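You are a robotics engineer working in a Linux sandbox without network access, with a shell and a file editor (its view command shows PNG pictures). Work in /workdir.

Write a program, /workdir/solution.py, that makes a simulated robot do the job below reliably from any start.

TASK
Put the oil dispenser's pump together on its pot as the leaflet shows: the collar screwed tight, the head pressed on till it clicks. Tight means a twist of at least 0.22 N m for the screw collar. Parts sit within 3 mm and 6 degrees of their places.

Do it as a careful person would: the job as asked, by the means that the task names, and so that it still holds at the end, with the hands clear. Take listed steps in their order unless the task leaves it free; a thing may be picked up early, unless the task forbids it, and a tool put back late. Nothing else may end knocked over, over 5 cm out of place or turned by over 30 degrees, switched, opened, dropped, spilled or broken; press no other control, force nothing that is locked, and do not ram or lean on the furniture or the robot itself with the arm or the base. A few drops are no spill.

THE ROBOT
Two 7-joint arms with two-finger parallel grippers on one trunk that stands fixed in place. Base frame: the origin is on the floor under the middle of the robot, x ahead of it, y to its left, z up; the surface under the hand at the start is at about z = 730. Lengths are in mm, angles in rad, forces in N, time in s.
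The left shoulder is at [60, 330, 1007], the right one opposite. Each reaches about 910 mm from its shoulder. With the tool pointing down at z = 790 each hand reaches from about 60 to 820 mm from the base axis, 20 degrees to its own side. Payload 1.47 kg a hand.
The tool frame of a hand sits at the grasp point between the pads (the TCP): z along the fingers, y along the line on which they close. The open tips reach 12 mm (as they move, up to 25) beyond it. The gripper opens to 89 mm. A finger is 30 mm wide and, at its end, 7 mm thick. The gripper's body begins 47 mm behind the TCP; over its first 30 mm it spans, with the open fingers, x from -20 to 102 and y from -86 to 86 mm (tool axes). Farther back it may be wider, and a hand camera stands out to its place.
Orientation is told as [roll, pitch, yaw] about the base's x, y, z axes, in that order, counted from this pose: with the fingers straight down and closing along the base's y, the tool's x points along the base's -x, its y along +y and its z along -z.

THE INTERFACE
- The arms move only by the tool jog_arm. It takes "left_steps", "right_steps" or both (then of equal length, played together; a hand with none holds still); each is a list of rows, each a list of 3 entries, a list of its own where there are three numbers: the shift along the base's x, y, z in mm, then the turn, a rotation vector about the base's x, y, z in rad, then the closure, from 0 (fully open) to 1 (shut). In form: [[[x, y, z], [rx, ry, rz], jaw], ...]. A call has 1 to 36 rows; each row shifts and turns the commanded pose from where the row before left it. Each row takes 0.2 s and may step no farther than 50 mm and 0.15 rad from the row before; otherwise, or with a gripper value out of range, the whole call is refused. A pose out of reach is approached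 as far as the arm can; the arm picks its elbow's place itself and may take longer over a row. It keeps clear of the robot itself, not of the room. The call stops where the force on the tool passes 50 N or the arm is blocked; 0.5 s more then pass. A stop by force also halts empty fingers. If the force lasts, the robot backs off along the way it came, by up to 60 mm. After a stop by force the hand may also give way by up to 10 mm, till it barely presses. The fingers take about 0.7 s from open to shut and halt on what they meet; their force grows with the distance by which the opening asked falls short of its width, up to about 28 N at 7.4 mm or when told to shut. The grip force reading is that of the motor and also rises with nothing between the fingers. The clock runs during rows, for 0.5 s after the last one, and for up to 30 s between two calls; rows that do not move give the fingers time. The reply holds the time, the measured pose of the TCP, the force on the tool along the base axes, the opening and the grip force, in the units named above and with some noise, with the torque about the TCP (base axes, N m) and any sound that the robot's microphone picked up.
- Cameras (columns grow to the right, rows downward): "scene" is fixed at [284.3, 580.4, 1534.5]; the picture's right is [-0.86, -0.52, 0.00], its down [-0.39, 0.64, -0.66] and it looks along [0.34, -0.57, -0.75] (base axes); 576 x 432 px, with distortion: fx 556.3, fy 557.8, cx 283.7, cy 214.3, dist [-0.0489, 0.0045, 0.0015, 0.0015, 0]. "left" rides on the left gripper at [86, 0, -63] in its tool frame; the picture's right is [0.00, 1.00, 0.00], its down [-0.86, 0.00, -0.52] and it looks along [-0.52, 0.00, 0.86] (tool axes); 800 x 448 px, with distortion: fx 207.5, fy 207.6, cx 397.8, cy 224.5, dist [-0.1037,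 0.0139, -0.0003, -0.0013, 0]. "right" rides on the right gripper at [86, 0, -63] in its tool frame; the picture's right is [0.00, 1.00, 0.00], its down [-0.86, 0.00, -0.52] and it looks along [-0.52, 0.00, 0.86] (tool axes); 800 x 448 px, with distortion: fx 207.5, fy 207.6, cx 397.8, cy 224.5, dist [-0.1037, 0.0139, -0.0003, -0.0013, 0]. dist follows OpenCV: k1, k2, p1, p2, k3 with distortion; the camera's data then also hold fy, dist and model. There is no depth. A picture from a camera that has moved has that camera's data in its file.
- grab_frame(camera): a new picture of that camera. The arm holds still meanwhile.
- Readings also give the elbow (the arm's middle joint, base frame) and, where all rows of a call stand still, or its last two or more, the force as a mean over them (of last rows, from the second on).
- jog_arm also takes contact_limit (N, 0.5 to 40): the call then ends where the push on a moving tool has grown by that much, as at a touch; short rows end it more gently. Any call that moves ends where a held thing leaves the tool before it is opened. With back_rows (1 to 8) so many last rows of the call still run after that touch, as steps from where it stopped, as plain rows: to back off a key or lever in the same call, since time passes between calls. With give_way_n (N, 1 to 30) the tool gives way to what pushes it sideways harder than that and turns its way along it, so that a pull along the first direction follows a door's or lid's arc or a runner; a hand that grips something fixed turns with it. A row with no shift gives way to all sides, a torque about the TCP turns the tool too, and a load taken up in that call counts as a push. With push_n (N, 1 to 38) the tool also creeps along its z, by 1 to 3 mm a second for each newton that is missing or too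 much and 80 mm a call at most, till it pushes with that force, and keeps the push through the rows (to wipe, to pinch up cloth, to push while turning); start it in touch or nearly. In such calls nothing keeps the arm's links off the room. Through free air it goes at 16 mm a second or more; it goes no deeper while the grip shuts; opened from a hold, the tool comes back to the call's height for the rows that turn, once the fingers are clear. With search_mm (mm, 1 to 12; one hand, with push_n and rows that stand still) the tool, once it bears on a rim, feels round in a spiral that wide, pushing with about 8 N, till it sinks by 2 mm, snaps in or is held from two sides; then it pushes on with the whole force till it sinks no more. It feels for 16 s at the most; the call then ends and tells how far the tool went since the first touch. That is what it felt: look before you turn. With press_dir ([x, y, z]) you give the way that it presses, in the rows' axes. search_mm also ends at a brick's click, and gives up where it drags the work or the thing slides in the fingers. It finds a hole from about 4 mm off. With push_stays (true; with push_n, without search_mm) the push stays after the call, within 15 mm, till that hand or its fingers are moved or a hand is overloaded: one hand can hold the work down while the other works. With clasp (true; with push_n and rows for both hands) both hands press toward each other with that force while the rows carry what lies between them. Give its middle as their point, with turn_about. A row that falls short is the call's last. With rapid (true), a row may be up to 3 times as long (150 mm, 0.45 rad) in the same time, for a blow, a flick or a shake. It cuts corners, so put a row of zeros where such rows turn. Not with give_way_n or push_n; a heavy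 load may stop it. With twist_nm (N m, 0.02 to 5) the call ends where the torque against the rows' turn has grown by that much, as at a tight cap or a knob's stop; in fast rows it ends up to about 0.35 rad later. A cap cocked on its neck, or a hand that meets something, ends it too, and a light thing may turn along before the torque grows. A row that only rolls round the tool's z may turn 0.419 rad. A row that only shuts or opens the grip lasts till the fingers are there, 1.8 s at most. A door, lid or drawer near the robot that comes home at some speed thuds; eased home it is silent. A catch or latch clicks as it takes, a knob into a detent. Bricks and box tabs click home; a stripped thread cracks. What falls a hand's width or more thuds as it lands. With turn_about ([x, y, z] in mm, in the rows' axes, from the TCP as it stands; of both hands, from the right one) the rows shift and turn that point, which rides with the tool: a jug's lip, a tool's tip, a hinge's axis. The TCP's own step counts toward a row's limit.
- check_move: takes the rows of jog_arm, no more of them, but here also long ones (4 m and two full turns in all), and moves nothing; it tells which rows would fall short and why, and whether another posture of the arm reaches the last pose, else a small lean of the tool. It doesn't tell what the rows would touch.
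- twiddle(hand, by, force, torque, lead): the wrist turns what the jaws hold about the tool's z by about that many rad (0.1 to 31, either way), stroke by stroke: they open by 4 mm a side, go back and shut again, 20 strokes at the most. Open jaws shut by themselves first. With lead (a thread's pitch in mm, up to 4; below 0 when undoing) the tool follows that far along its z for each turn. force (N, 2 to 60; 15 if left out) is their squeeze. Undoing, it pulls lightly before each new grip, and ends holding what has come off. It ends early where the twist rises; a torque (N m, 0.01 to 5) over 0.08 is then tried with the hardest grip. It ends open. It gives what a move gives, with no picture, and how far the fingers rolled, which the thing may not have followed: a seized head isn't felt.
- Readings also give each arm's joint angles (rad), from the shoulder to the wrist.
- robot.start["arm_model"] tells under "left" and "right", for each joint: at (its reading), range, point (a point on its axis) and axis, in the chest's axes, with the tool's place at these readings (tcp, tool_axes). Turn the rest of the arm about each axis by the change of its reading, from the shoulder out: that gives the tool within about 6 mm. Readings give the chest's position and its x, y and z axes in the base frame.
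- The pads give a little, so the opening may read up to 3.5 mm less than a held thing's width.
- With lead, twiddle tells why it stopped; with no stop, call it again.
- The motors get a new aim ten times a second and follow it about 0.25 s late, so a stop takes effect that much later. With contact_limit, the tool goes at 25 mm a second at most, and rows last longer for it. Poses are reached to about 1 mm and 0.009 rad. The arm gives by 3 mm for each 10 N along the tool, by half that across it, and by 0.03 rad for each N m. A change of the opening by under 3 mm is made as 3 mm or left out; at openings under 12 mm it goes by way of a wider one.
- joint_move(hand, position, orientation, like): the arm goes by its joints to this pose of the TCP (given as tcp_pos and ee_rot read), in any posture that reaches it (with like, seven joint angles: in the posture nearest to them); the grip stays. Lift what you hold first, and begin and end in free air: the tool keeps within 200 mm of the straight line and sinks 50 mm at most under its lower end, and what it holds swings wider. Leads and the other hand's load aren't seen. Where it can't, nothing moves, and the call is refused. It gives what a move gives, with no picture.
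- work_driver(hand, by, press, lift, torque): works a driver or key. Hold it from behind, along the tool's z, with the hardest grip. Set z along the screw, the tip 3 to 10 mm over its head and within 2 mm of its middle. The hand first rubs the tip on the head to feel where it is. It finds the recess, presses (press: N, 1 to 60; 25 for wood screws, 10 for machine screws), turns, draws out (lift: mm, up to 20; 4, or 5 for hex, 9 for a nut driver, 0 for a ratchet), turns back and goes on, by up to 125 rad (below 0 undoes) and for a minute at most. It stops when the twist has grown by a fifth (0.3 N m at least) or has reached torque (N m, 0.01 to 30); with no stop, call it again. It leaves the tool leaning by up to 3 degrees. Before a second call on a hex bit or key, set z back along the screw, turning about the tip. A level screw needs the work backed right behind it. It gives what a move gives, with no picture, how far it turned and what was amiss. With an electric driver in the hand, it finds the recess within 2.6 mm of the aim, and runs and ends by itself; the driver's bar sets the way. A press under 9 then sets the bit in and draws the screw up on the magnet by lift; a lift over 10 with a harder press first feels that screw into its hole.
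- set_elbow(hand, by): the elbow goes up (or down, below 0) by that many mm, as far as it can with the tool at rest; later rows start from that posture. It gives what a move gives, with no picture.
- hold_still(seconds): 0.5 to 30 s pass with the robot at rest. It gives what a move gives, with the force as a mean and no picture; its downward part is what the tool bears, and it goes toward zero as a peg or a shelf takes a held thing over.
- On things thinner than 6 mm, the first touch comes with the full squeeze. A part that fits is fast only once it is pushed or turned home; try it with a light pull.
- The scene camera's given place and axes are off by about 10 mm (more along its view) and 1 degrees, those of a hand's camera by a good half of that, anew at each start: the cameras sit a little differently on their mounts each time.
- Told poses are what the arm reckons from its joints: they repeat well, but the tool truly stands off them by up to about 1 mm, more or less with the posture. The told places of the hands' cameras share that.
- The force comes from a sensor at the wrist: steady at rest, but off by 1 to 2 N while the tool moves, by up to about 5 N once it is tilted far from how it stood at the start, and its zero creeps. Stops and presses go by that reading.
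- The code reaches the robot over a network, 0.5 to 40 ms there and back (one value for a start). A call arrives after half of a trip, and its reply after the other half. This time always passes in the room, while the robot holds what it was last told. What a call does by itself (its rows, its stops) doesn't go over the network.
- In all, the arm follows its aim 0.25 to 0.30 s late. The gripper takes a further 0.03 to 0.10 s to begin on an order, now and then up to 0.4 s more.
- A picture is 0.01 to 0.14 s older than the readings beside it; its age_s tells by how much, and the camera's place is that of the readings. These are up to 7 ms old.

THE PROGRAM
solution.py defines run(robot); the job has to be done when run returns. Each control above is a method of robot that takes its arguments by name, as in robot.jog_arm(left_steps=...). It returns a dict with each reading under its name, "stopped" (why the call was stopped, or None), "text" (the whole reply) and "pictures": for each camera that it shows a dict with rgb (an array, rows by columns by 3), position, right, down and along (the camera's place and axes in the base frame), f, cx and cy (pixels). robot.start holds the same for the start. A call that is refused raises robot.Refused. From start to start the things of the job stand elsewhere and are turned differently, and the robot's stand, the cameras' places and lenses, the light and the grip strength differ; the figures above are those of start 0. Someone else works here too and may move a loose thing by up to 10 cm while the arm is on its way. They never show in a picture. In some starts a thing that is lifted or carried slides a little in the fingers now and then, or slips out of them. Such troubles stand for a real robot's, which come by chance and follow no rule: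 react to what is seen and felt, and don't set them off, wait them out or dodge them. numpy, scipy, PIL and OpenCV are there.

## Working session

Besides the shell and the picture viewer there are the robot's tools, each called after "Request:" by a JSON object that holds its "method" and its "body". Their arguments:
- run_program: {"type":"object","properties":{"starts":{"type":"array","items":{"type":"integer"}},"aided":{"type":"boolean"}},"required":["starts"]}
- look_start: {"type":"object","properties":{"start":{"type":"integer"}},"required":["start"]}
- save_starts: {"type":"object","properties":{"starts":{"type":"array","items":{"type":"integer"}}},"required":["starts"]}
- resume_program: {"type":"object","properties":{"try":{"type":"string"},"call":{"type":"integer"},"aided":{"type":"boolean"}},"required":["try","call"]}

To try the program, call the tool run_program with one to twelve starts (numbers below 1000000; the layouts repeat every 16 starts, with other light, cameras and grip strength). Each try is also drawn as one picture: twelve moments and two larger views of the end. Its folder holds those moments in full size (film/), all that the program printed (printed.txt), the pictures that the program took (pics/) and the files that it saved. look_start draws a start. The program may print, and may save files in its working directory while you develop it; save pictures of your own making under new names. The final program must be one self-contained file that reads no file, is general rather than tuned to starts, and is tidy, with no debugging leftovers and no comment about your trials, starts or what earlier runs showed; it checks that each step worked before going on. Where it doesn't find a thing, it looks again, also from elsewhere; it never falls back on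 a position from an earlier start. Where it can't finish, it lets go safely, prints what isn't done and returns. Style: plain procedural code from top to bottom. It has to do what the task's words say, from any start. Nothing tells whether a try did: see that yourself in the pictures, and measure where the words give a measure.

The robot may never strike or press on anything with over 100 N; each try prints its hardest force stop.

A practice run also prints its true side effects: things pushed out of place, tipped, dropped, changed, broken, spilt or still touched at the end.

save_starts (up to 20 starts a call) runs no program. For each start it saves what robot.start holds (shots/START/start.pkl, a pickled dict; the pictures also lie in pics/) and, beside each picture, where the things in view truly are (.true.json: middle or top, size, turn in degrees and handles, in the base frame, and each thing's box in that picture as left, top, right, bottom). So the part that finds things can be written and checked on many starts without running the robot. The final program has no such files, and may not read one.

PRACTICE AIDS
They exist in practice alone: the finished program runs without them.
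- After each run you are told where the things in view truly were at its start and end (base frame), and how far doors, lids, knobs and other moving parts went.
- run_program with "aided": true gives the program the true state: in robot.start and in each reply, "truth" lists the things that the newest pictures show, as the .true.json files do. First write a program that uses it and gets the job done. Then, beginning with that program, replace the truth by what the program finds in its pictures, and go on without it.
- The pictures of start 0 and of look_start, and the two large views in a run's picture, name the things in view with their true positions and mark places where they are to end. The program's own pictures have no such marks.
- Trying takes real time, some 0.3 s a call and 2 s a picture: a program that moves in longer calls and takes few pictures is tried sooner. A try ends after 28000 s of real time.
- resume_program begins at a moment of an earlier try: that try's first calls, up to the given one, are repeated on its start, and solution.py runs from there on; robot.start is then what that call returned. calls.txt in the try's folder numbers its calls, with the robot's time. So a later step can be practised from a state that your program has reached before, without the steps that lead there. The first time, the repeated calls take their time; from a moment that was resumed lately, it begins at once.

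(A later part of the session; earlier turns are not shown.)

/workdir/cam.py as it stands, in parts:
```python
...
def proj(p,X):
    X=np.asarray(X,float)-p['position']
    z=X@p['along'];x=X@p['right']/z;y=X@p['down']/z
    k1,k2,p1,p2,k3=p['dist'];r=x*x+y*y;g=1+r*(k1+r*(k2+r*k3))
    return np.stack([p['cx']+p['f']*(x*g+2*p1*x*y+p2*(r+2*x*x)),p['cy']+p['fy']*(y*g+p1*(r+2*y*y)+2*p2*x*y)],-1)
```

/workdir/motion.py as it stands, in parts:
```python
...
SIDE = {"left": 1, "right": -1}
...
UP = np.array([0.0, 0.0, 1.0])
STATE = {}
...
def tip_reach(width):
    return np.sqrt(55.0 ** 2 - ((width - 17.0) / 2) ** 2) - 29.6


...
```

View /tmp/a.png

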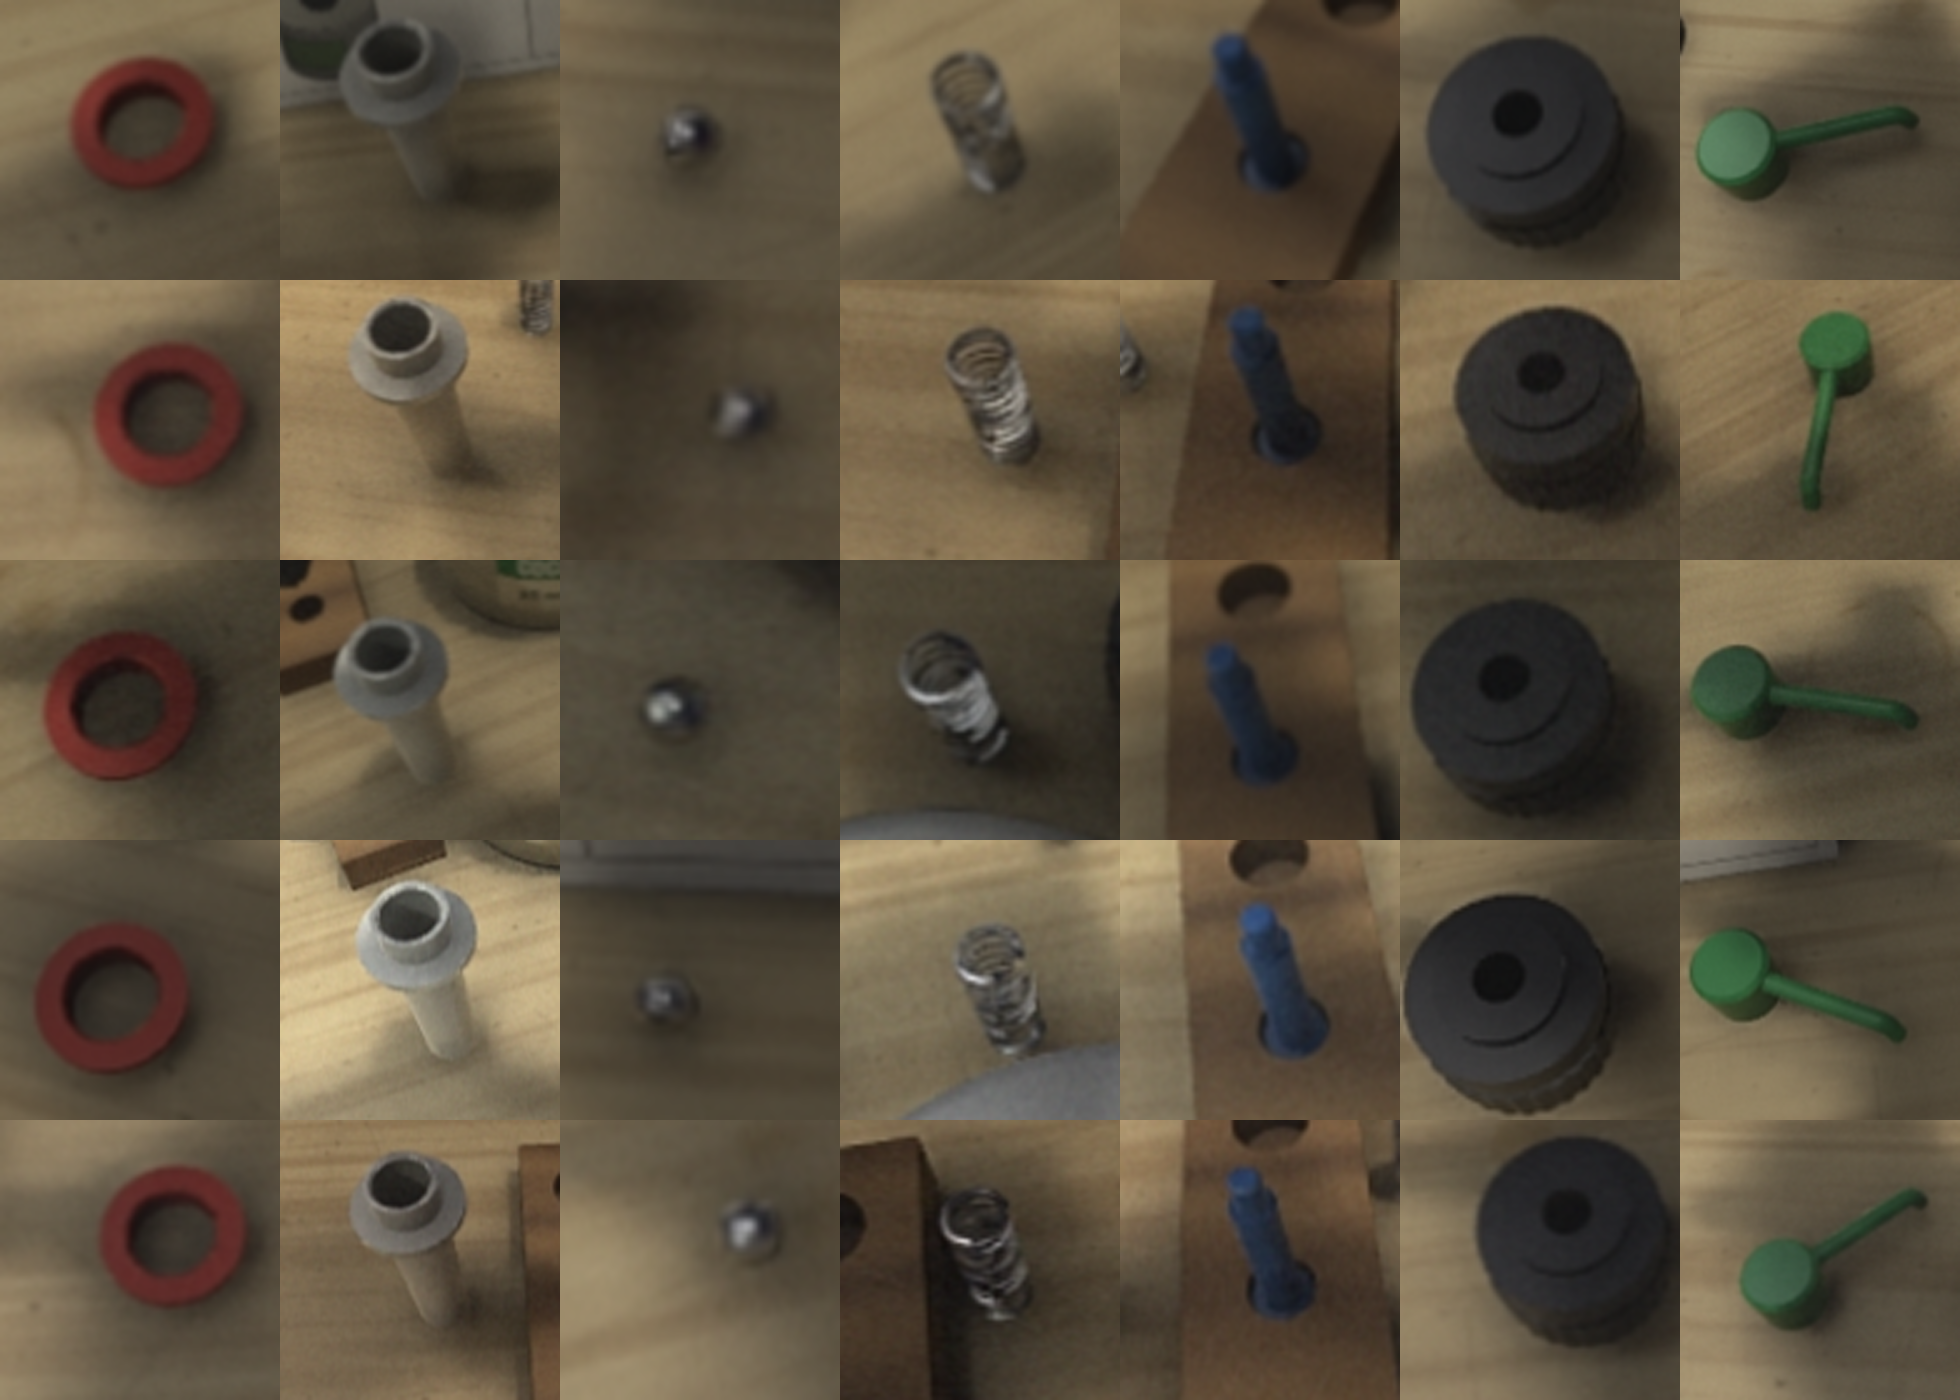

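```bash
cd /workdir && cat > vision.py <<'E'
from motion import *

TABLE = 730.0
LAYERS = {"grey": (-1.0, 0.0, 1.0), "red": (1.0, -1.0, 0.0), "green": (-1.0, 1.0, 0.0), "dark": (-0.2, -0.2, -0.2)}


def viewpoint(picture, mount=None):
    mount = STATE["mount"][picture["hand"]] if mount is None else mount
    axes = np.column_stack([picture["right"], picture["down"], picture["along"]])
    return np.asarray(picture["position"]) + axes @ mount[:3], axes @ Rotation.from_rotvec(mount[3:]).as_matrix()


def project(picture, points):
    eye, axes = viewpoint(picture)
    local = (np.asarray(points) - eye) @ axes
    depth = np.maximum(local[..., 2], 1e-3)
    x, y = local[..., 0] / depth, local[..., 1] / depth
    k1, k2, p1, p2, k3 = picture["dist"]
    r = np.minimum(x * x + y * y, 9.0)
    gain = 1 + r * (k1 + r * (k2 + r * k3))
    column = picture["cx"] + picture["f"] * (x * gain + 2 * p1 * x * y + p2 * (r + 2 * x * x))
    row = picture["cy"] + picture["fy"] * (y * gain + p1 * (r + 2 * y * y) + 2 * p2 * x * y)
    return np.clip(np.stack([column, row], -1), -2000, 2000).astype(np.float32)


def sample(image, pixels):
    flat = pixels.reshape(-1, 2)
    grid = np.pad(flat, ((0, -len(flat) % 512 + 512), (0, 0))).reshape(-1, 512, 2)
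    values = cv2.remap(image, grid, None, cv2.INTER_LINEAR, borderMode=cv2.BORDER_CONSTANT, borderValue=(0, 0, 0))
    return values.reshape((-1,) + image.shape[2:])[:len(flat)].reshape(pixels.shape[:-1] + image.shape[2:])


def table_grid(step, low=(280, -460), high=(840, 460)):
    x, y = np.meshgrid(np.arange(low[0], high[0], step), np.arange(low[1], high[1], step), indexing="ij")
    return np.stack([x, y, np.zeros_like(x)], -1).astype(float)


def gripper_mask(picture, margin):
    half = picture["opening"] / 2
    tip = tip_reach(picture["opening"])
    boxes = [[(-20, 45), (-48, 48), (-58, -48)]]
    for side in (-1, 1):
        boxes.append([(-15, 15), (side * half, side * (half + 12)), (tip - 32, tip)])
        boxes.append([(-15, 15), (side * half, side * (half + 20)), (tip - 60, tip - 30)])
        boxes.append([(-17, 17), (side * 10, side * (half + 30)), (tip - 90, tip - 55)])
    mask = np.zeros(picture["rgb"].shape[:2], np.uint8)
    for box in boxes:
        points = np.stack(np.meshgrid(*[np.linspace(a, b, 5) for a, b in box]), -1).reshape(-1, 3)
        pixels = project(picture, picture["tcp"] + points @ picture["axes"].T)
        cv2.fillConvexPoly(mask, cv2.convexHull(np.round(pixels).astype(np.int32)), 1)
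    mask = cv2.dilate(mask, cv2.getStructuringElement(cv2.MORPH_ELLIPSE, (2 * margin + 1,) * 2))
    mask[[0, 1, -2, -1]] = 1
    mask[:, [0, 1, -2, -1]] = 1
    return 1.0 - mask.astype(np.float32)


def wood_colour(pictures):
    spots = table_grid(8, (350, -380), (750, 380)) + TABLE * UP
    colours = []
    for picture in pictures:
        pixels = project(picture, spots)
        colours.append(sample(picture["rgb"], pixels)[sample(gripper_mask(picture, 20), pixels) > 0.99])
    colours = np.concatenate(colours) + 1.0
    return np.median(colours / colours.mean(1, keepdims=True), 0) * np.median(colours.mean(1))


def develop(picture):
    picture["tone"] = (picture["rgb"] / STATE["wood"][picture["hand"]]).astype(np.float32)
    picture["free"] = gripper_mask(picture, 3 if STATE["mount"][picture["hand"]].any() else 16)
    return picture


def blocked(solids, eye, points, upto):
    ray = points - eye
    a = ray[:, 0] ** 2 + ray[:, 1] ** 2 + 1e-9
    nearest = -(ray[:, :2] @ eye[:2]) / a
    miss = eye[:2] @ eye[:2] - a * nearest ** 2
    hit = np.zeros(len(points), bool)
    for radius, low, high in solids:
        half = np.sqrt(np.maximum(radius ** 2 - miss, 0) / a)
        first, last = np.sort([(low - eye[2]) / (ray[:, 2] + 1e-9), (high - eye[2]) / (ray[:, 2] + 1e-9)], 0)
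        hit |= np.maximum(first, nearest - half) < np.minimum(np.minimum(last, nearest + half), upto)
    return hit


def outline(shape, eye):
    """Visible edge points of a turned part, seen from eye, in the part's own axes."""
    found = []
    facing = np.arctan2(eye[1], eye[0])
    for kind, radius, heights, layer in shape["edges"]:
        if kind == "side":
            graze = np.arccos(min(radius / np.hypot(eye[0], eye[1]), 1.0))
            z = np.linspace(*heights, int(np.clip((heights[1] - heights[0]) / 2, 2, 20)))
            angle, z = np.repeat([facing - graze, facing + graze], len(z)), np.tile(z, 2)
        else:
            angle = np.linspace(0, 2 * np.pi, int(np.clip(2.5 * radius, 24, 90)), endpoint=False)
            z = np.full(len(angle), float(heights))
        radial = np.stack([np.cos(angle), np.sin(angle), 0 * angle], -1)
        points = radius * radial + z[:, None] * UP
        tangent = np.tile(UP, (len(z), 1)) if kind == "side" else np.cross(UP, radial)
        ray = points - eye
        if kind == "ball":
            across = np.cross(eye - heights * UP, UP)
            down = np.cross(eye - heights * UP, across)
            radial = radial[:, :2] @ [across / np.linalg.norm(across), down / np.linalg.norm(down)]
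            points = heights * UP + radius * radial
            ray = points - eye
            tangent = np.cross(radial, ray)
        normal = np.cross(tangent, ray)
        normal /= np.linalg.norm(normal, axis=1, keepdims=True)
        normal *= np.sign((normal * radial).sum(1, keepdims=True))
        if kind in ("side", "rim"):
            keep = ~blocked(shape["solids"], eye, points + 0.8 * normal, np.inf)
        else:
            keep = ~blocked(shape["solids"], eye, points + 0.3 * UP, 0.98)
        found.append(np.hstack([points, normal, np.tile(LAYERS[layer], (len(z), 1))])[keep])
    found = np.vstack(found)
    return found[:, :3], found[:, 3:6], found[:, 6:]


def find_edges(picture, shape, foot, turn, reach):
    """Planes through the camera that hold the edges found near the part's outline."""
    eye, axes = viewpoint(picture)
    local, normal, layer = outline(shape, (eye - foot) @ turn)
    points, normal = foot + local @ turn.T, normal @ turn.T
    size = np.linalg.norm(points - eye, axis=1, keepdims=True) / picture["f"]
    offsets = np.arange(-reach - 2.0, reach + 2.1, 0.5)
    pixels = project(picture, points[:, None] + (size * offsets)[..., None] * normal[:, None])
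    seen = sample(picture["free"], pixels).min(1) > 0.99
    tone = sample(picture["tone"], pixels)
    slope = -ndimage.gaussian_filter1d((tone * layer[:, None]).sum(2), 1.6, 1, order=1, mode="nearest")
    slope *= 2 / (tone.mean((1, 2))[:, None] + 0.15)
    index = 4 + np.argmax((slope * (1 - 0.3 * (offsets / reach) ** 2))[:, 4:-4], 1)
    before, peak, after = [slope[np.arange(len(index)), index + k] for k in (-1, 0, 1)]
    bend = np.maximum(2 * peak - before - after, 1e-6)
    offset = offsets[index] + 0.5 * np.clip(0.5 * (after - before) / bend, -1, 1)
    weight = np.clip((peak - 0.012) / 0.05, 0, 1) * (np.abs(offset) < reach + 0.2)
    ray = points + size * offset[:, None] * normal - eye
    plane = normal - ray * ((normal * ray).sum(1) / (ray * ray).sum(1))[:, None]
    return local[seen], (plane @ axes / size)[seen], weight[seen]


def fit_outline(shape, pictures, foot, turn=np.eye(3), freedom=(20, 20, 0, 0, 0), reaches=(6, 4, 2.5, 2), hand=None):
    """Fit place and tilt of a part to its edges; with hand, that hand's camera mount as well."""
    spread = np.array(list(freedom) + ([6, 6, 6, 0.01, 0.01, 0.01] if hand else []), float)
    guess = np.zeros(len(spread))
    start = np.asarray(foot, float)

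    def unpack(values):
        values = values * spread
        return start + values[:3], Rotation.from_rotvec([*values[3:5], 0]).as_matrix() @ turn, values[5:] if hand else None

    def misfit(values):
        place, axes, mount = unpack(values)
        gaps = []
        for picture, (local, plane, weight) in zip(pictures, edges):
            eye, camera = viewpoint(picture, mount)
            gaps.append((((place + local @ axes.T - eye) @ camera) * plane).sum(1))
        return np.concatenate(gaps)

    for reach in reaches:
        edges = [find_edges(picture, shape, *unpack(guess)[:2], reach) for picture in pictures]
        weight = np.concatenate([edge[2] for edge in edges])
        for _ in range(4):
            gap = misfit(guess)
            slopes = np.column_stack([(misfit(guess + 1e-3 * step) - gap) * 1e3 for step in np.eye(len(guess))])
            trust = weight / (1 + (gap / (0.25 * reach)) ** 2)
            guess = guess - np.linalg.solve(slopes.T * trust @ slopes + np.eye(len(guess)), slopes.T * trust @ gap + guess)
        if hand:
            STATE["mount"][hand] = unpack(guess)[2]
    gap = misfit(guess)
    support = (weight * np.exp(-(gap / 1.2) ** 2)).sum() / (len(gap) + 10)
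    STATE["last"] = (gap, weight, edges)
    return unpack(guess)[0], unpack(guess)[1], support
E
cat > off.py <<'E'
import sys;sys.path.insert(0,'/workdir')
from vision import *
import pickle
from PIL import Image
STARTS=[4,16,19,22,23,25,28,29]
def load(s):
    d=pickle.load(open(f'/workdir/data/{s}.pkl','rb'))
    STATE['mount']={h:np.zeros(6) for h in SIDE}
    STATE['wood']={h:wood_colour([p for p in d['survey'] if p['hand']==h]) for h in SIDE}
    for k in d:
        for p in d[k]: develop(p)
    return d
def draw(p,shape,foot,turn=np.eye(3),w=100,size=400,mid=None):
    eye,_=viewpoint(p); l,n,_=outline(shape,(eye-foot)@turn); px=project(p,foot+l@turn.T)
    c=px.mean(0) if len(px) else project(p,foot)
    c=np.clip(c,0,[799,447])
    im=cv2.getRectSubPix(p['rgb'],(w,w),(float(c[0]),float(c[1])))
    im=cv2.resize(im,(size,size),interpolation=cv2.INTER_CUBIC);k=size/w
    im=np.clip(im*(110/max(im.mean(),1)),0,255).astype(np.uint8)
    for q in px:
        u=((q-c)+(w-1)/2+0.5)*k-0.5
        cv2.circle(im,(int(u[0]*16),int(u[1]*16)),14,(255,255,0),-1,cv2.LINE_AA,4)
    return im[::-1,::-1]
def sheet(ims,cols,out='/tmp/a.png'):
    ims=list(ims)
    while len(ims)%cols: ims.append(ims[0]*0)
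    Image.fromarray(np.vstack([np.hstack(ims[i:i+cols]) for i in range(0,len(ims),cols)])).save(out)
E
cat > /tmp/c1.py <<'E'
from off import *
import time
np.set_printoptions(precision=2,suppress=True,linewidth=160)
POT={"solids":[(20,90,108)],"edges":[("ring",68,78,"grey"),("ring",15,108,"dark")]}
ims=[]
for s in STARTS:
    d=load(s)
    for h in SIDE:
        ps=[p for p in d['calib'] if p['hand']==h]
        c=np.array(ps[0]['T']['dispenser pot']['centre']);c[2]=730
        t=time.time()
        f,_,sup=fit_outline(POT,ps,c+[3,3,0],reaches=(16,12,8,5,3,2,2),hand=h)
        g,w,e=STATE['last'];m=STATE['mount'][h]
        print(s,h,f-c,round(sup,2),m[:3],np.degrees(m[3:]),'rms',np.sqrt((w*g*g).sum()/w.sum()).round(2),round(time.time()-t,1))
        if h=='left': ims.append(draw(develop(ps[2]),POT,f,w=200,size=480))
sheet(ims,4)
E
PYTHONPATH=/workdir python3 /tmp/c1.py
```

```text
Traceback (most recent call last):
  File "/tmp/c1.py", line 1, in <module>
    from off import *
  File "/workdir/off.py", line 2, in <module>
    from vision import *
  File "/workdir/vision.py", line 1, in <module>
    from motion import *
  File "/workdir/motion.py", line 1, in <module>
    import cv2
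ModuleNotFoundError: No module named 'cv2'
```

```bash
cd /workdir && echo "PP=$PYTHONPATH"; ls vision.py off.py /tmp/c1.py; PYTHONPATH=$PYTHONPATH:/workdir python3 /tmp/c1.py
```

```text
/tmp/c1.py
off.py
vision.py
4 left [ 1.97 -0.44  0.  ] 0.6 [ 4.3   2.11 -5.18] [ 0.2  -0.03  0.22] rms 0.86 0.1
4 right [0.64 0.86 0.  ] 0.59 [-6.12 -3.72 14.95] [-0.09 -0.38 -0.57] rms 0.84 0.1
16 left [ 0.17 -1.51  0.  ] 0.54 [-0.05 -7.64  6.16] [-0.08  0.05 -0.01] rms 0.93 0.1
16 right [-1.14  1.34  0.  ] 0.6 [-4.03 -3.25  0.06] [ 0.27  0.3  -0.12] rms 0.83 0.1
19 left [ 1.35 -0.77  0.  ] 0.55 [ 0.9  -8.98  2.68] [-0.37  0.74  0.33] rms 0.95 0.1
19 right [1.28 0.91 0.  ] 0.58 [ 3.69 -4.98  1.62] [-0.11  1.04  0.17] rms 0.82 0.1
22 left [1.02 0.64 0.  ] 0.58 [ 0.37 -8.2   1.29] [-1.   -0.   -0.47] rms 0.89 0.1
22 right [1.18 0.69 0.  ] 0.61 [-4.17 -4.23  2.59] [-0.09  0.19  0.41] rms 0.77 0.1
23 left [ 0.72 -1.05  0.  ] 0.58 [-4.95  2.02 -6.44] [-0.76  0.06  0.12] rms 0.89 0.1
23 right [0.52 0.85 0.  ] 0.57 [-5.85 -5.87  7.07] [-0.64  0.59 -0.27] rms 0.86 0.1
25 left [1.99 0.81 0.  ] 0.56 [ 1.82 -0.41  3.08] [-0.37  0.94  0.13] rms 0.9 0.1
25 right [1.38 0.46 0.  ] 0.58 [-1.93 -9.46 -9.95] [ 0.1  0.3 -0.1] rms 0.81 0.1
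28 left [-0.26 -0.63  0.  ] 0.59 [ 4.85 -1.38  4.29] [-0.48  0.38 -0.46] rms 0.87 0.1
28 right [-2.16  1.69  0.  ] 0.6 [-5.91 -0.31  7.18] [-0.03  0.21  0.04] rms 0.85 0.1
29 left [2.46 0.61 0.  ] 0.53 [-0.1  -1.21 -1.15] [ 0.14  0.91 -0.47] rms 1.07 0.1
29 right [ 0.53 -0.25  0.  ] 0.58 [ 5.34 -9.85 -1.73] [-0.27  0.87 -0.26] rms 0.8 0.1
```

```bash
cd /workdir && cat > /tmp/c2.py <<'E'
from off import *
from scipy.optimize import minimize
np.set_printoptions(precision=2,suppress=True,linewidth=160)
D=[]
for s in STARTS:
    d=load(s)
    for h in SIDE: D.append([s,h,[p for p in d['calib'] if p['hand']==h],np.zeros(6),None])
def shape(v): return {"solids":[(20,90,108)],"edges":[("ring",v[0],v[1],"grey"),("ring",v[2],108,"dark")]}
def cost(v,first=False,show=False):
    tot=[]
    for e in D:
        s,h,ps,m,f=e
        c=np.array(ps[0]['T']['dispenser pot']['centre']);c[2]=730
        STATE['mount'][h]=m
        for p in ps:
            if first: p['free']=gripper_mask(p,16)
        f,_,sup=fit_outline(shape(v),ps,c,reaches=(16,12,8,5,3,2,2),hand=h)
        g,w,_=STATE['last'];m=STATE['mount'][h];tot.append(sup)
        if show: print(s,h,f-c,round(sup,2),m[:3],np.degrees(m[3:]),'rms',np.sqrt((w*g*g).sum()/w.sum()).round(2))
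    return -np.mean(tot)
r=minimize(cost,[68,78,15],method='Nelder-Mead',options=dict(initial_simplex=[[68,78,15],[66,78,15],[68,75,15],[68,78,14.3]],maxfev=60))
print(r.x,r.fun);cost(r.x,show=True)
E
time python3 /tmp/c2.py
```

```text
[66.1  86.31 15.22] -0.887877492346097
4 left [1.19 0.04 0.  ] 0.93 [ 5.04  7.33 -7.17] [ 0.58 -0.29  0.4 ] rms 0.31
4 right [ 0.14 -0.1   0.  ] 0.89 [-4.88  0.27 12.21] [-0.13 -0.64 -0.54] rms 0.39
16 left [-0.69 -1.28  0.  ] 0.89 [ 0.74 -2.31  3.86] [ 0.32 -0.17  0.04] rms 0.39
16 right [-1.36  0.22  0.  ] 0.87 [-2.31  0.61 -2.03] [ 0.28 -0.07  0.17] rms 0.43
19 left [ 0.5  -0.32  0.  ] 0.86 [ 1.66 -3.48  0.74] [0.12 0.51 0.07] rms 0.43
19 right [ 0.53 -0.09  0.  ] 0.87 [ 4.81 -0.96 -0.48] [-0.15  0.73  0.28] rms 0.42
22 left [0.16 0.85 0.  ] 0.93 [ 1.62 -2.69 -1.11] [-0.63 -0.32 -0.44] rms 0.31
22 right [ 0.61 -0.23  0.  ] 0.92 [-3.31  0.34  0.27] [ 0.   -0.03  0.54] rms 0.32
23 left [-0.01 -0.58  0.  ] 0.86 [-4.19  7.34 -8.33] [-0.31 -0.11  0.05] rms 0.44
23 right [-0.61  0.02  0.  ] 0.86 [-4.53 -1.62  5.17] [-0.57  0.32 -0.42] rms 0.49
25 left [1.15 1.24 0.  ] 0.88 [2.47 5.19 0.81] [0.1  0.74 0.06] rms 0.38
25 right [ 0.58 -0.54  0.  ] 0.86 [  0.06  -5.31 -11.63] [ 0.12 -0.17 -0.09] rms 0.44
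28 left [-1.08 -0.32  0.  ] 0.9 [5.63 4.07 2.25] [-0.02  0.14 -0.49] rms 0.39
28 right [-2.73  0.73  0.  ] 0.88 [-4.4   4.05  5.09] [ 0.09 -0.16 -0.01] rms 0.41
29 left [1.06 0.53 0.  ] 0.89 [ 2.32  1.24 -2.49] [ 0.05  0.21 -0.14] rms 0.43
29 right [-0.05 -1.11  0.  ] 0.9 [ 6.19 -5.31 -3.86] [-0.19  0.63 -0.29] rms 0.37
real	1m48.009s
user	1m47.273s
sys	0m0.903s
```

```bash
cd /workdir && cat > /tmp/c3.py <<'E'
from off import *
np.set_printoptions(precision=2,suppress=True,linewidth=200)
POT={"solids":[(20,90,108)],"edges":[("ring",66.1,86.3,"grey"),("ring",15.2,108,"dark")]}
MOUTH={"solids":[(20,90,108)],"edges":[("ring",15.2,108,"dark")]}
RIM={"solids":[(20,90,108)],"edges":[("ring",66.1,86.3,"grey")]}
ims=[]
for s in [4,23,28]:
    d=load(s)
    for h in SIDE:
        ps=[p for p in d['calib'] if p['hand']==h]
        c=np.array(ps[0]['T']['dispenser pot']['centre']);c[2]=730
        f,_,sup=fit_outline(POT,ps,c+[3,3,0],reaches=(16,12,8,5,3,2,2),hand=h)
        print(s,h,f-c)
        for p in ps:
            develop(p)
            a=fit_outline(MOUTH,[p],f,reaches=(2,2));b=fit_outline(RIM,[p],f,reaches=(2,2));b3=fit_outline(RIM,[p],f,freedom=(20,20,20,0,0),reaches=(2,2))
            print('   ',(a[0]-f)[:2],(b[0]-f)[:2],b3[0]-f,round(a[2],2),round(b[2],2), 'age',p['age_s'])
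        ims+=[draw(ps[k],POT,f,w=190,size=640) for k in (2,)]
sheet(ims,3)
E
python3 /tmp/c3.py
```

```text
4 left [1.18 0.04 0.  ]
    [-0.12  0.12] [-0.06  0.1 ] [ 0.18 -0.36 -1.25] 0.78 0.83 age 0.041
    [-0.05 -0.04] [0.14 0.07] [ 0.21  0.06 -0.21] 0.78 0.81 age 0.039
    [0.07 0.07] [-0.01 -0.02] [-0.06 -0.01  0.23] 0.79 0.81 age 0.029
    [ 0.14 -0.2 ] [-0.08 -0.1 ] [-0.04 -0.11 -0.25] 0.79 0.86 age 0.051
    [-0.15  0.04] [-0.29  0.16] [-0.26  0.18 -0.15] 0.79 0.88 age 0.038
    [ 0.19 -0.09] [ 0.15 -0.  ] [ 0.11 -0.01  0.65] 0.75 0.82 age 0.037
    [ 0.11 -0.28] [0.07 0.06] [ 0.07  0.06 -0.01] 0.77 0.83 age 0.025
    [-0.2  -0.34] [-0.29  0.21] [-0.22  0.08 -0.7 ] 0.78 0.85 age 0.024
4 right [ 0.14 -0.11  0.  ]
    [0.09 0.01] [0.34 0.12] [ 0.36  0.13 -0.04] 0.79 0.84 age 0.043
    [ 0.3  -0.42] [ 0.26 -0.17] [ 0.25 -0.21  0.12] 0.79 0.79 age 0.04
    [-0.2   0.12] [0.02 0.24] [ 0.11  0.27 -0.25] 0.75 0.76 age 0.03
    [-0.14  0.02] [0.06 0.22] [ 0.35  0.06 -0.88] 0.78 0.85 age 0.052
    [ 0.26 -0.33] [-0.07 -0.17] [-0.03 -0.25  0.63] 0.71 0.86 age 0.04
    [-0.07 -0.02] [-0.12  0.38] [-0.12  0.35  0.27] 0.76 0.81 age 0.038
    [-0.12 -0.05] [-0.35 -0.25] [-0.34 -0.27  0.11] 0.79 0.83 age 0.027
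    [0.21 0.05] [ 0.11 -0.13] [ 0.09  0.18 -0.81] 0.79 0.84 age 0.025
23 left [-0.02 -0.58  0.  ]
    [-0.16  0.26] [0.24 0.5 ] [ 0.45  0.17 -0.93] 0.75 0.81 age 0.101
    [ 0.29 -0.99] [ 0.36 -0.61] [-0.14 -0.6   1.19] 0.78 0.69 age 0.087
    [-0.   -0.03] [-0.24  0.01] [-0.33 -0.07  0.98] 0.76 0.77 age 0.078
    [ 0.13 -0.09] [ 0.22 -0.03] [ 0.28 -0.03 -0.56] 0.77 0.85 age 0.097
    [-0.14 -0.19] [-0.03  0.05] [-0.08 -0.01  0.42] 0.65 0.87 age 0.098
    [-0.16 -0.13] [-0.16  0.07] [-0.19  0.05  0.45] 0.79 0.8 age 0.094
    [0.08 0.  ] [0.05 0.19] [ 0.07  0.11 -0.33] 0.54 0.76 age 0.085
    [-0.18 -0.16] [0.23 0.43] [ 0.32  0.25 -0.77] 0.74 0.84 age 0.081
23 right [-0.61  0.02  0.  ]
    [-0.14 -0.17] [ 0.08 -0.16] [ 0.34 -0.15 -0.53] 0.79 0.81 age 0.109
    [-0.04 -0.26] [0.14 0.29] [0.14 0.25 0.11] 0.79 0.74 age 0.094
    [0.08 0.05] [0.57 0.12] [ 1.05  0.14 -1.25] 0.73 0.65 age 0.086
    [-0.35 -0.34] [ 0.08 -0.09] [ 0.35 -0.24 -0.78] 0.78 0.82 age 0.105
    [-0.02 -0.16] [-0.37  0.17] [-0.37  0.06  0.47] 0.79 0.84 age 0.095
    [0.06 0.05] [0.09 0.34] [ 0.19  0.35 -0.57] 0.69 0.69 age 0.091
    [-0.01 -0.02] [-0.1   0.05] [-0.05 -0.06  0.65] 0.78 0.79 age 0.106
    [-0.05 -0.5 ] [-0.27 -0.21] [-0.26 -0.2  -0.03] 0.78 0.85 age 0.102
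28 left [-1.09 -0.31  0.  ]
    [-0.29  0.27] [0.   0.35] [ 0.34 -0.12 -1.4 ] 0.79 0.78 age 0.043
    [-0.18 -0.69] [ 0.29 -0.12] [ 0.17 -0.11  0.32] 0.78 0.73 age 0.043
    [-0.16 -0.15] [-0.27  0.12] [-0.31  0.05  0.37] 0.78 0.84 age 0.031
    [ 0.06 -0.16] [0.08 0.08] [ 0.13  0.08 -0.35] 0.79 0.86 age 0.022
    [ 0.04 -0.08] [-0.05  0.23] [-0.1   0.13  0.62] 0.7 0.87 age 0.02
    [ 0.13 -0.12] [0.14 0.31] [0.11 0.23 0.39] 0.77 0.8 age 0.021
    [ 0.11 -0.3 ] [-0.09 -0.07] [-0.02 -0.16 -0.49] 0.75 0.78 age 0.042
    [ 0.06 -0.33] [0.14 0.38] [ 0.2   0.24 -0.75] 0.79 0.86 age 0.033
28 right [-2.74  0.72  0.  ]
    [-0.4  -0.24] [-0.18  0.2 ] [ 0.21  0.21 -0.71] 0.79 0.82 age 0.024
    [ 0.43 -0.19] [0.   0.32] [-0.02  0.28  0.18] 0.78 0.79 age 0.014
    [ 0.07 -0.1 ] [0.02 0.17] [ 0.29  0.18 -0.83] 0.73 0.76 age 0.036
    [-0.15 -0.24] [0.06 0.05] [ 0.62 -0.23 -1.59] 0.79 0.81 age 0.037
    [ 0.05 -0.3 ] [-0.47 -0.11] [-0.47 -0.24  0.66] 0.78 0.81 age 0.024
    [ 0.1 -0.1] [-0.09  0.31] [-0.08  0.32 -0.22] 0.73 0.77 age 0.015
    [ 0.37 -0.17] [ 0.11 -0.11] [ 0.14 -0.28  0.75] 0.77 0.81 age 0.037
    [ 0.14 -0.2 ] [-0.25  0.14] [-0.23 -0.06  0.45] 0.79 0.86 age 0.028
```

View /tmp/a.png

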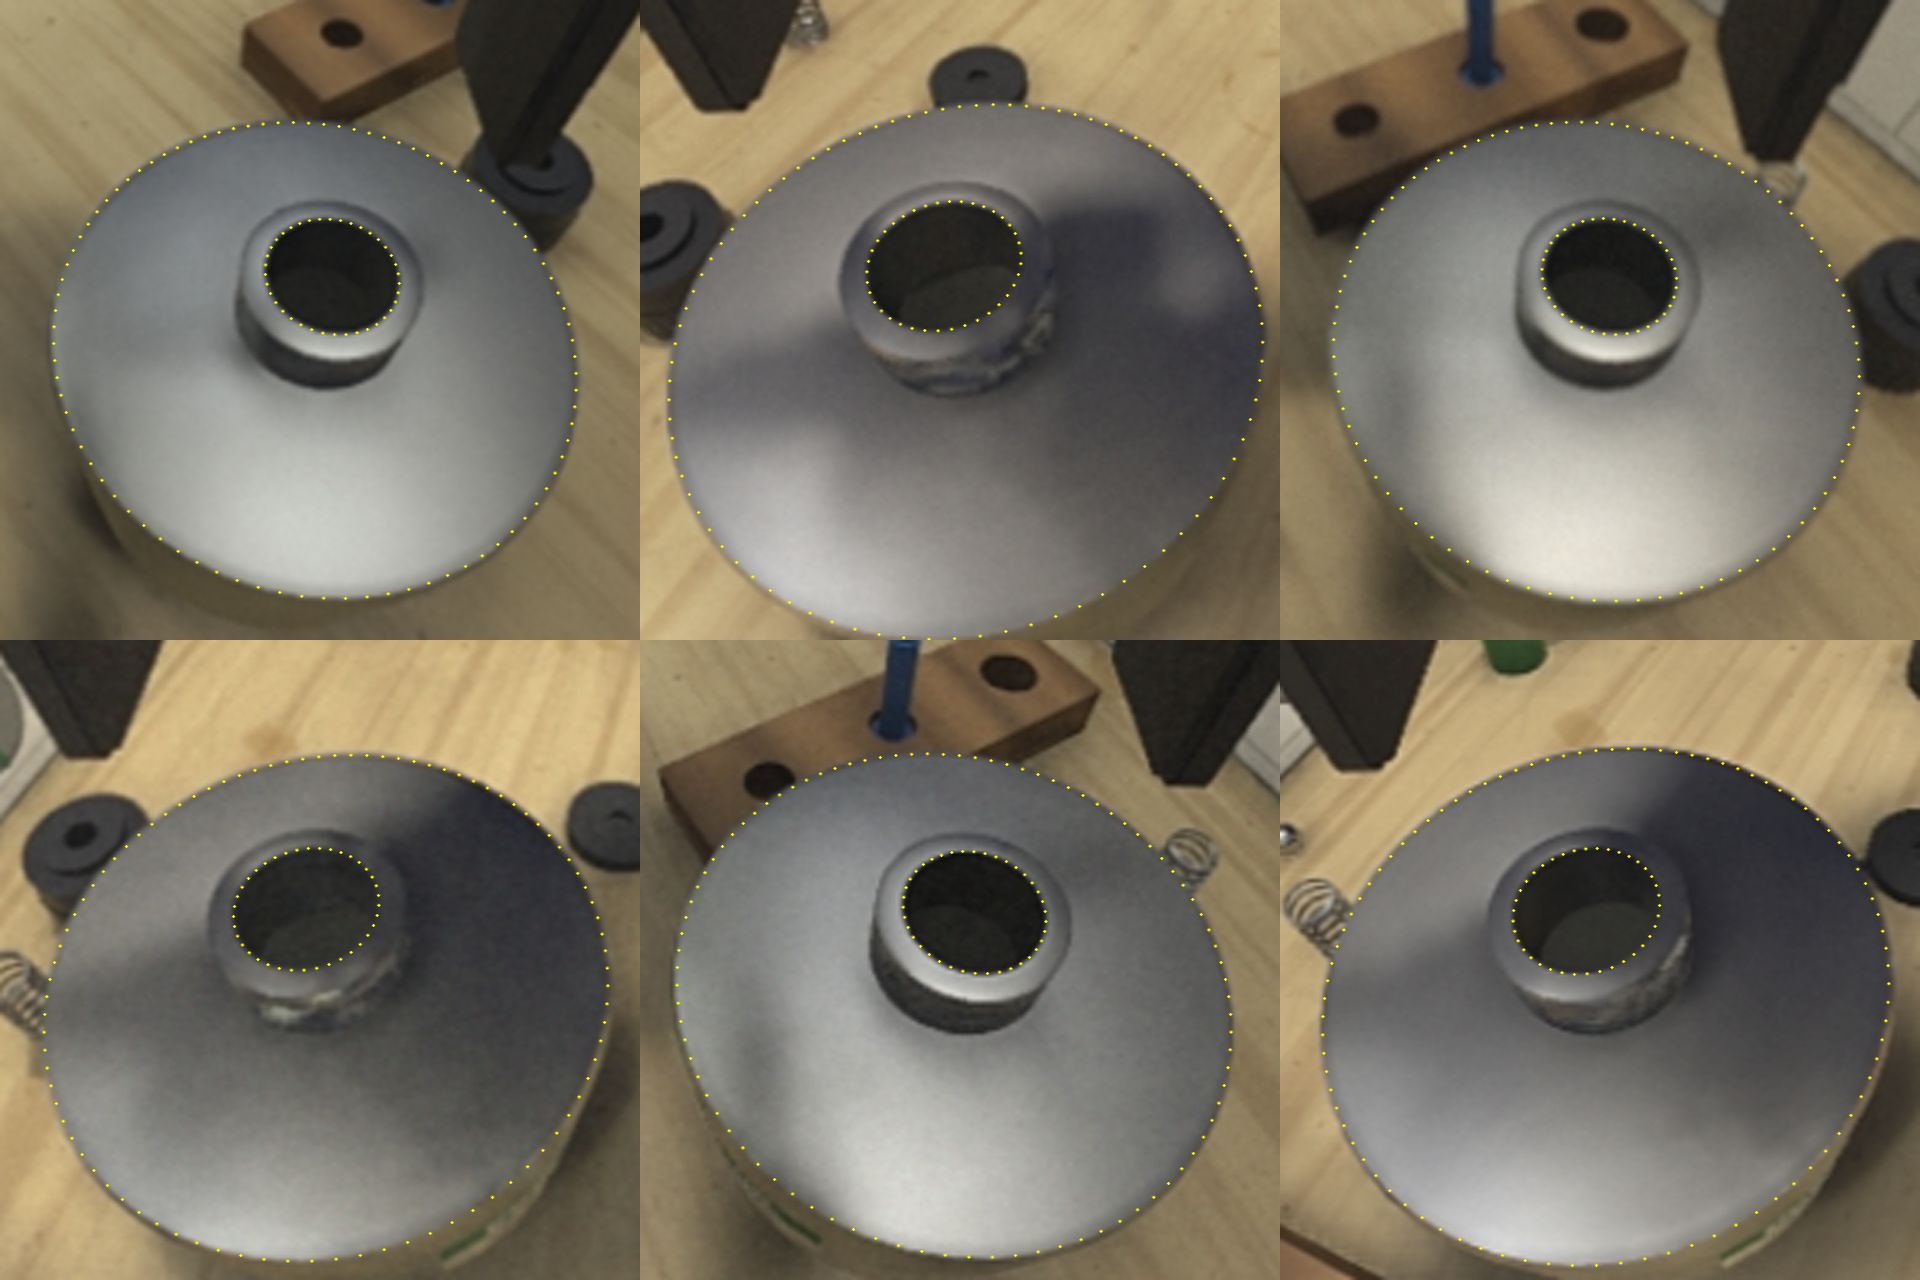

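```bash
cd /workdir && cat > /tmp/c4.py <<'E'
from off import *
np.set_printoptions(precision=2,suppress=True,linewidth=200)
POT={"solids":[(20,90,108)],"edges":[("ring",66.1,86.3,"grey"),("ring",15.2,108,"dark")]}
ims=[];M={};allr=[]
y,z=np.meshgrid(np.arange(-75,75,0.2),np.arange(-30,25,0.2))
for s in STARTS:
    d=load(s)
    for h in SIDE:
        ps=[p for p in d['calib'] if p['hand']==h]
        c=np.array(ps[0]['T']['dispenser pot']['centre']);c[2]=730
        f,t,sup=fit_outline(POT,ps,c+[3,3,0],freedom=(20,20,0,.005,.005),reaches=(16,12,8,5,3,2,2),hand=h)
        M[s,h]=STATE['mount'][h]
        print(s,h,f-c+t[:,2]*100-[0,0,100],t[:2,2]*1000,round(sup,3))
        r=[]
        for p in [q for k in d for q in d[k] if q['hand']==h]:
            P=p['tcp']+np.stack([15+0*y,y,z],-1)@p['axes'].T
            r.append(sample(p['rgb'],project(p,P)))
        allr.append(np.percentile(r,70,axis=0))
pickle.dump(M,open('/workdir/data/mounts.pk','wb'))
ims=[np.clip(a*1.8,0,255).astype(np.uint8) for a in allr]
for im in ims:
    for yy in (-44.4,44.4): cv2.line(im,(int((yy+75)*5),0),(int((yy+75)*5),300),(0,255,255),1)
    cv2.line(im,(0,int(42*5)),(800,int(42*5)),(0,255,255),1)
sheet([np.hstack([i[100:,80:220],i[100:,530:670]]).repeat(2,0).repeat(2,1)[:, :] for i in ims],4)
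E
python3 /tmp/c4.py
```

```text
4 left [ 1.2 -0.  -0. ] [ 2.64 -4.07] 0.935
4 right [ 0.16 -0.12 -0.  ] [ 1.71 -1.88] 0.895
16 left [-0.68 -1.3  -0.  ] [ 1.02 -1.5 ] 0.892
16 right [-1.34  0.2  -0.  ] [ 2.75 -3.29] 0.878
19 left [ 0.5  -0.39 -0.  ] [ 3.07 -7.65] 0.878
19 right [ 0.54 -0.14 -0.  ] [ 0.88 -7.07] 0.881
22 left [ 0.18  0.83 -0.  ] [ 2.55 -2.44] 0.939
22 right [ 0.61 -0.26 -0.  ] [ 1.05 -5.54] 0.927
23 left [-0.03 -0.66 -0.  ] [-0.64 -5.96] 0.865
23 right [-0.6  -0.02 -0.  ] [ 0.87 -6.61] 0.868
25 left [ 1.13  1.16 -0.  ] [ 0.04 -6.54] 0.89
25 right [ 0.61 -0.57 -0.  ] [ 1.61 -8.8 ] 0.876
28 left [-1.09 -0.44 -0.  ] [-0.4  -8.63] 0.912
28 right [-2.65  0.65 -0.01] [ 5.3  -8.79] 0.909
29 left [ 1.08  0.5  -0.  ] [ 3.46 -4.24] 0.901
29 right [-0.04 -1.12 -0.  ] [ 4.21 -2.  ] 0.909
```

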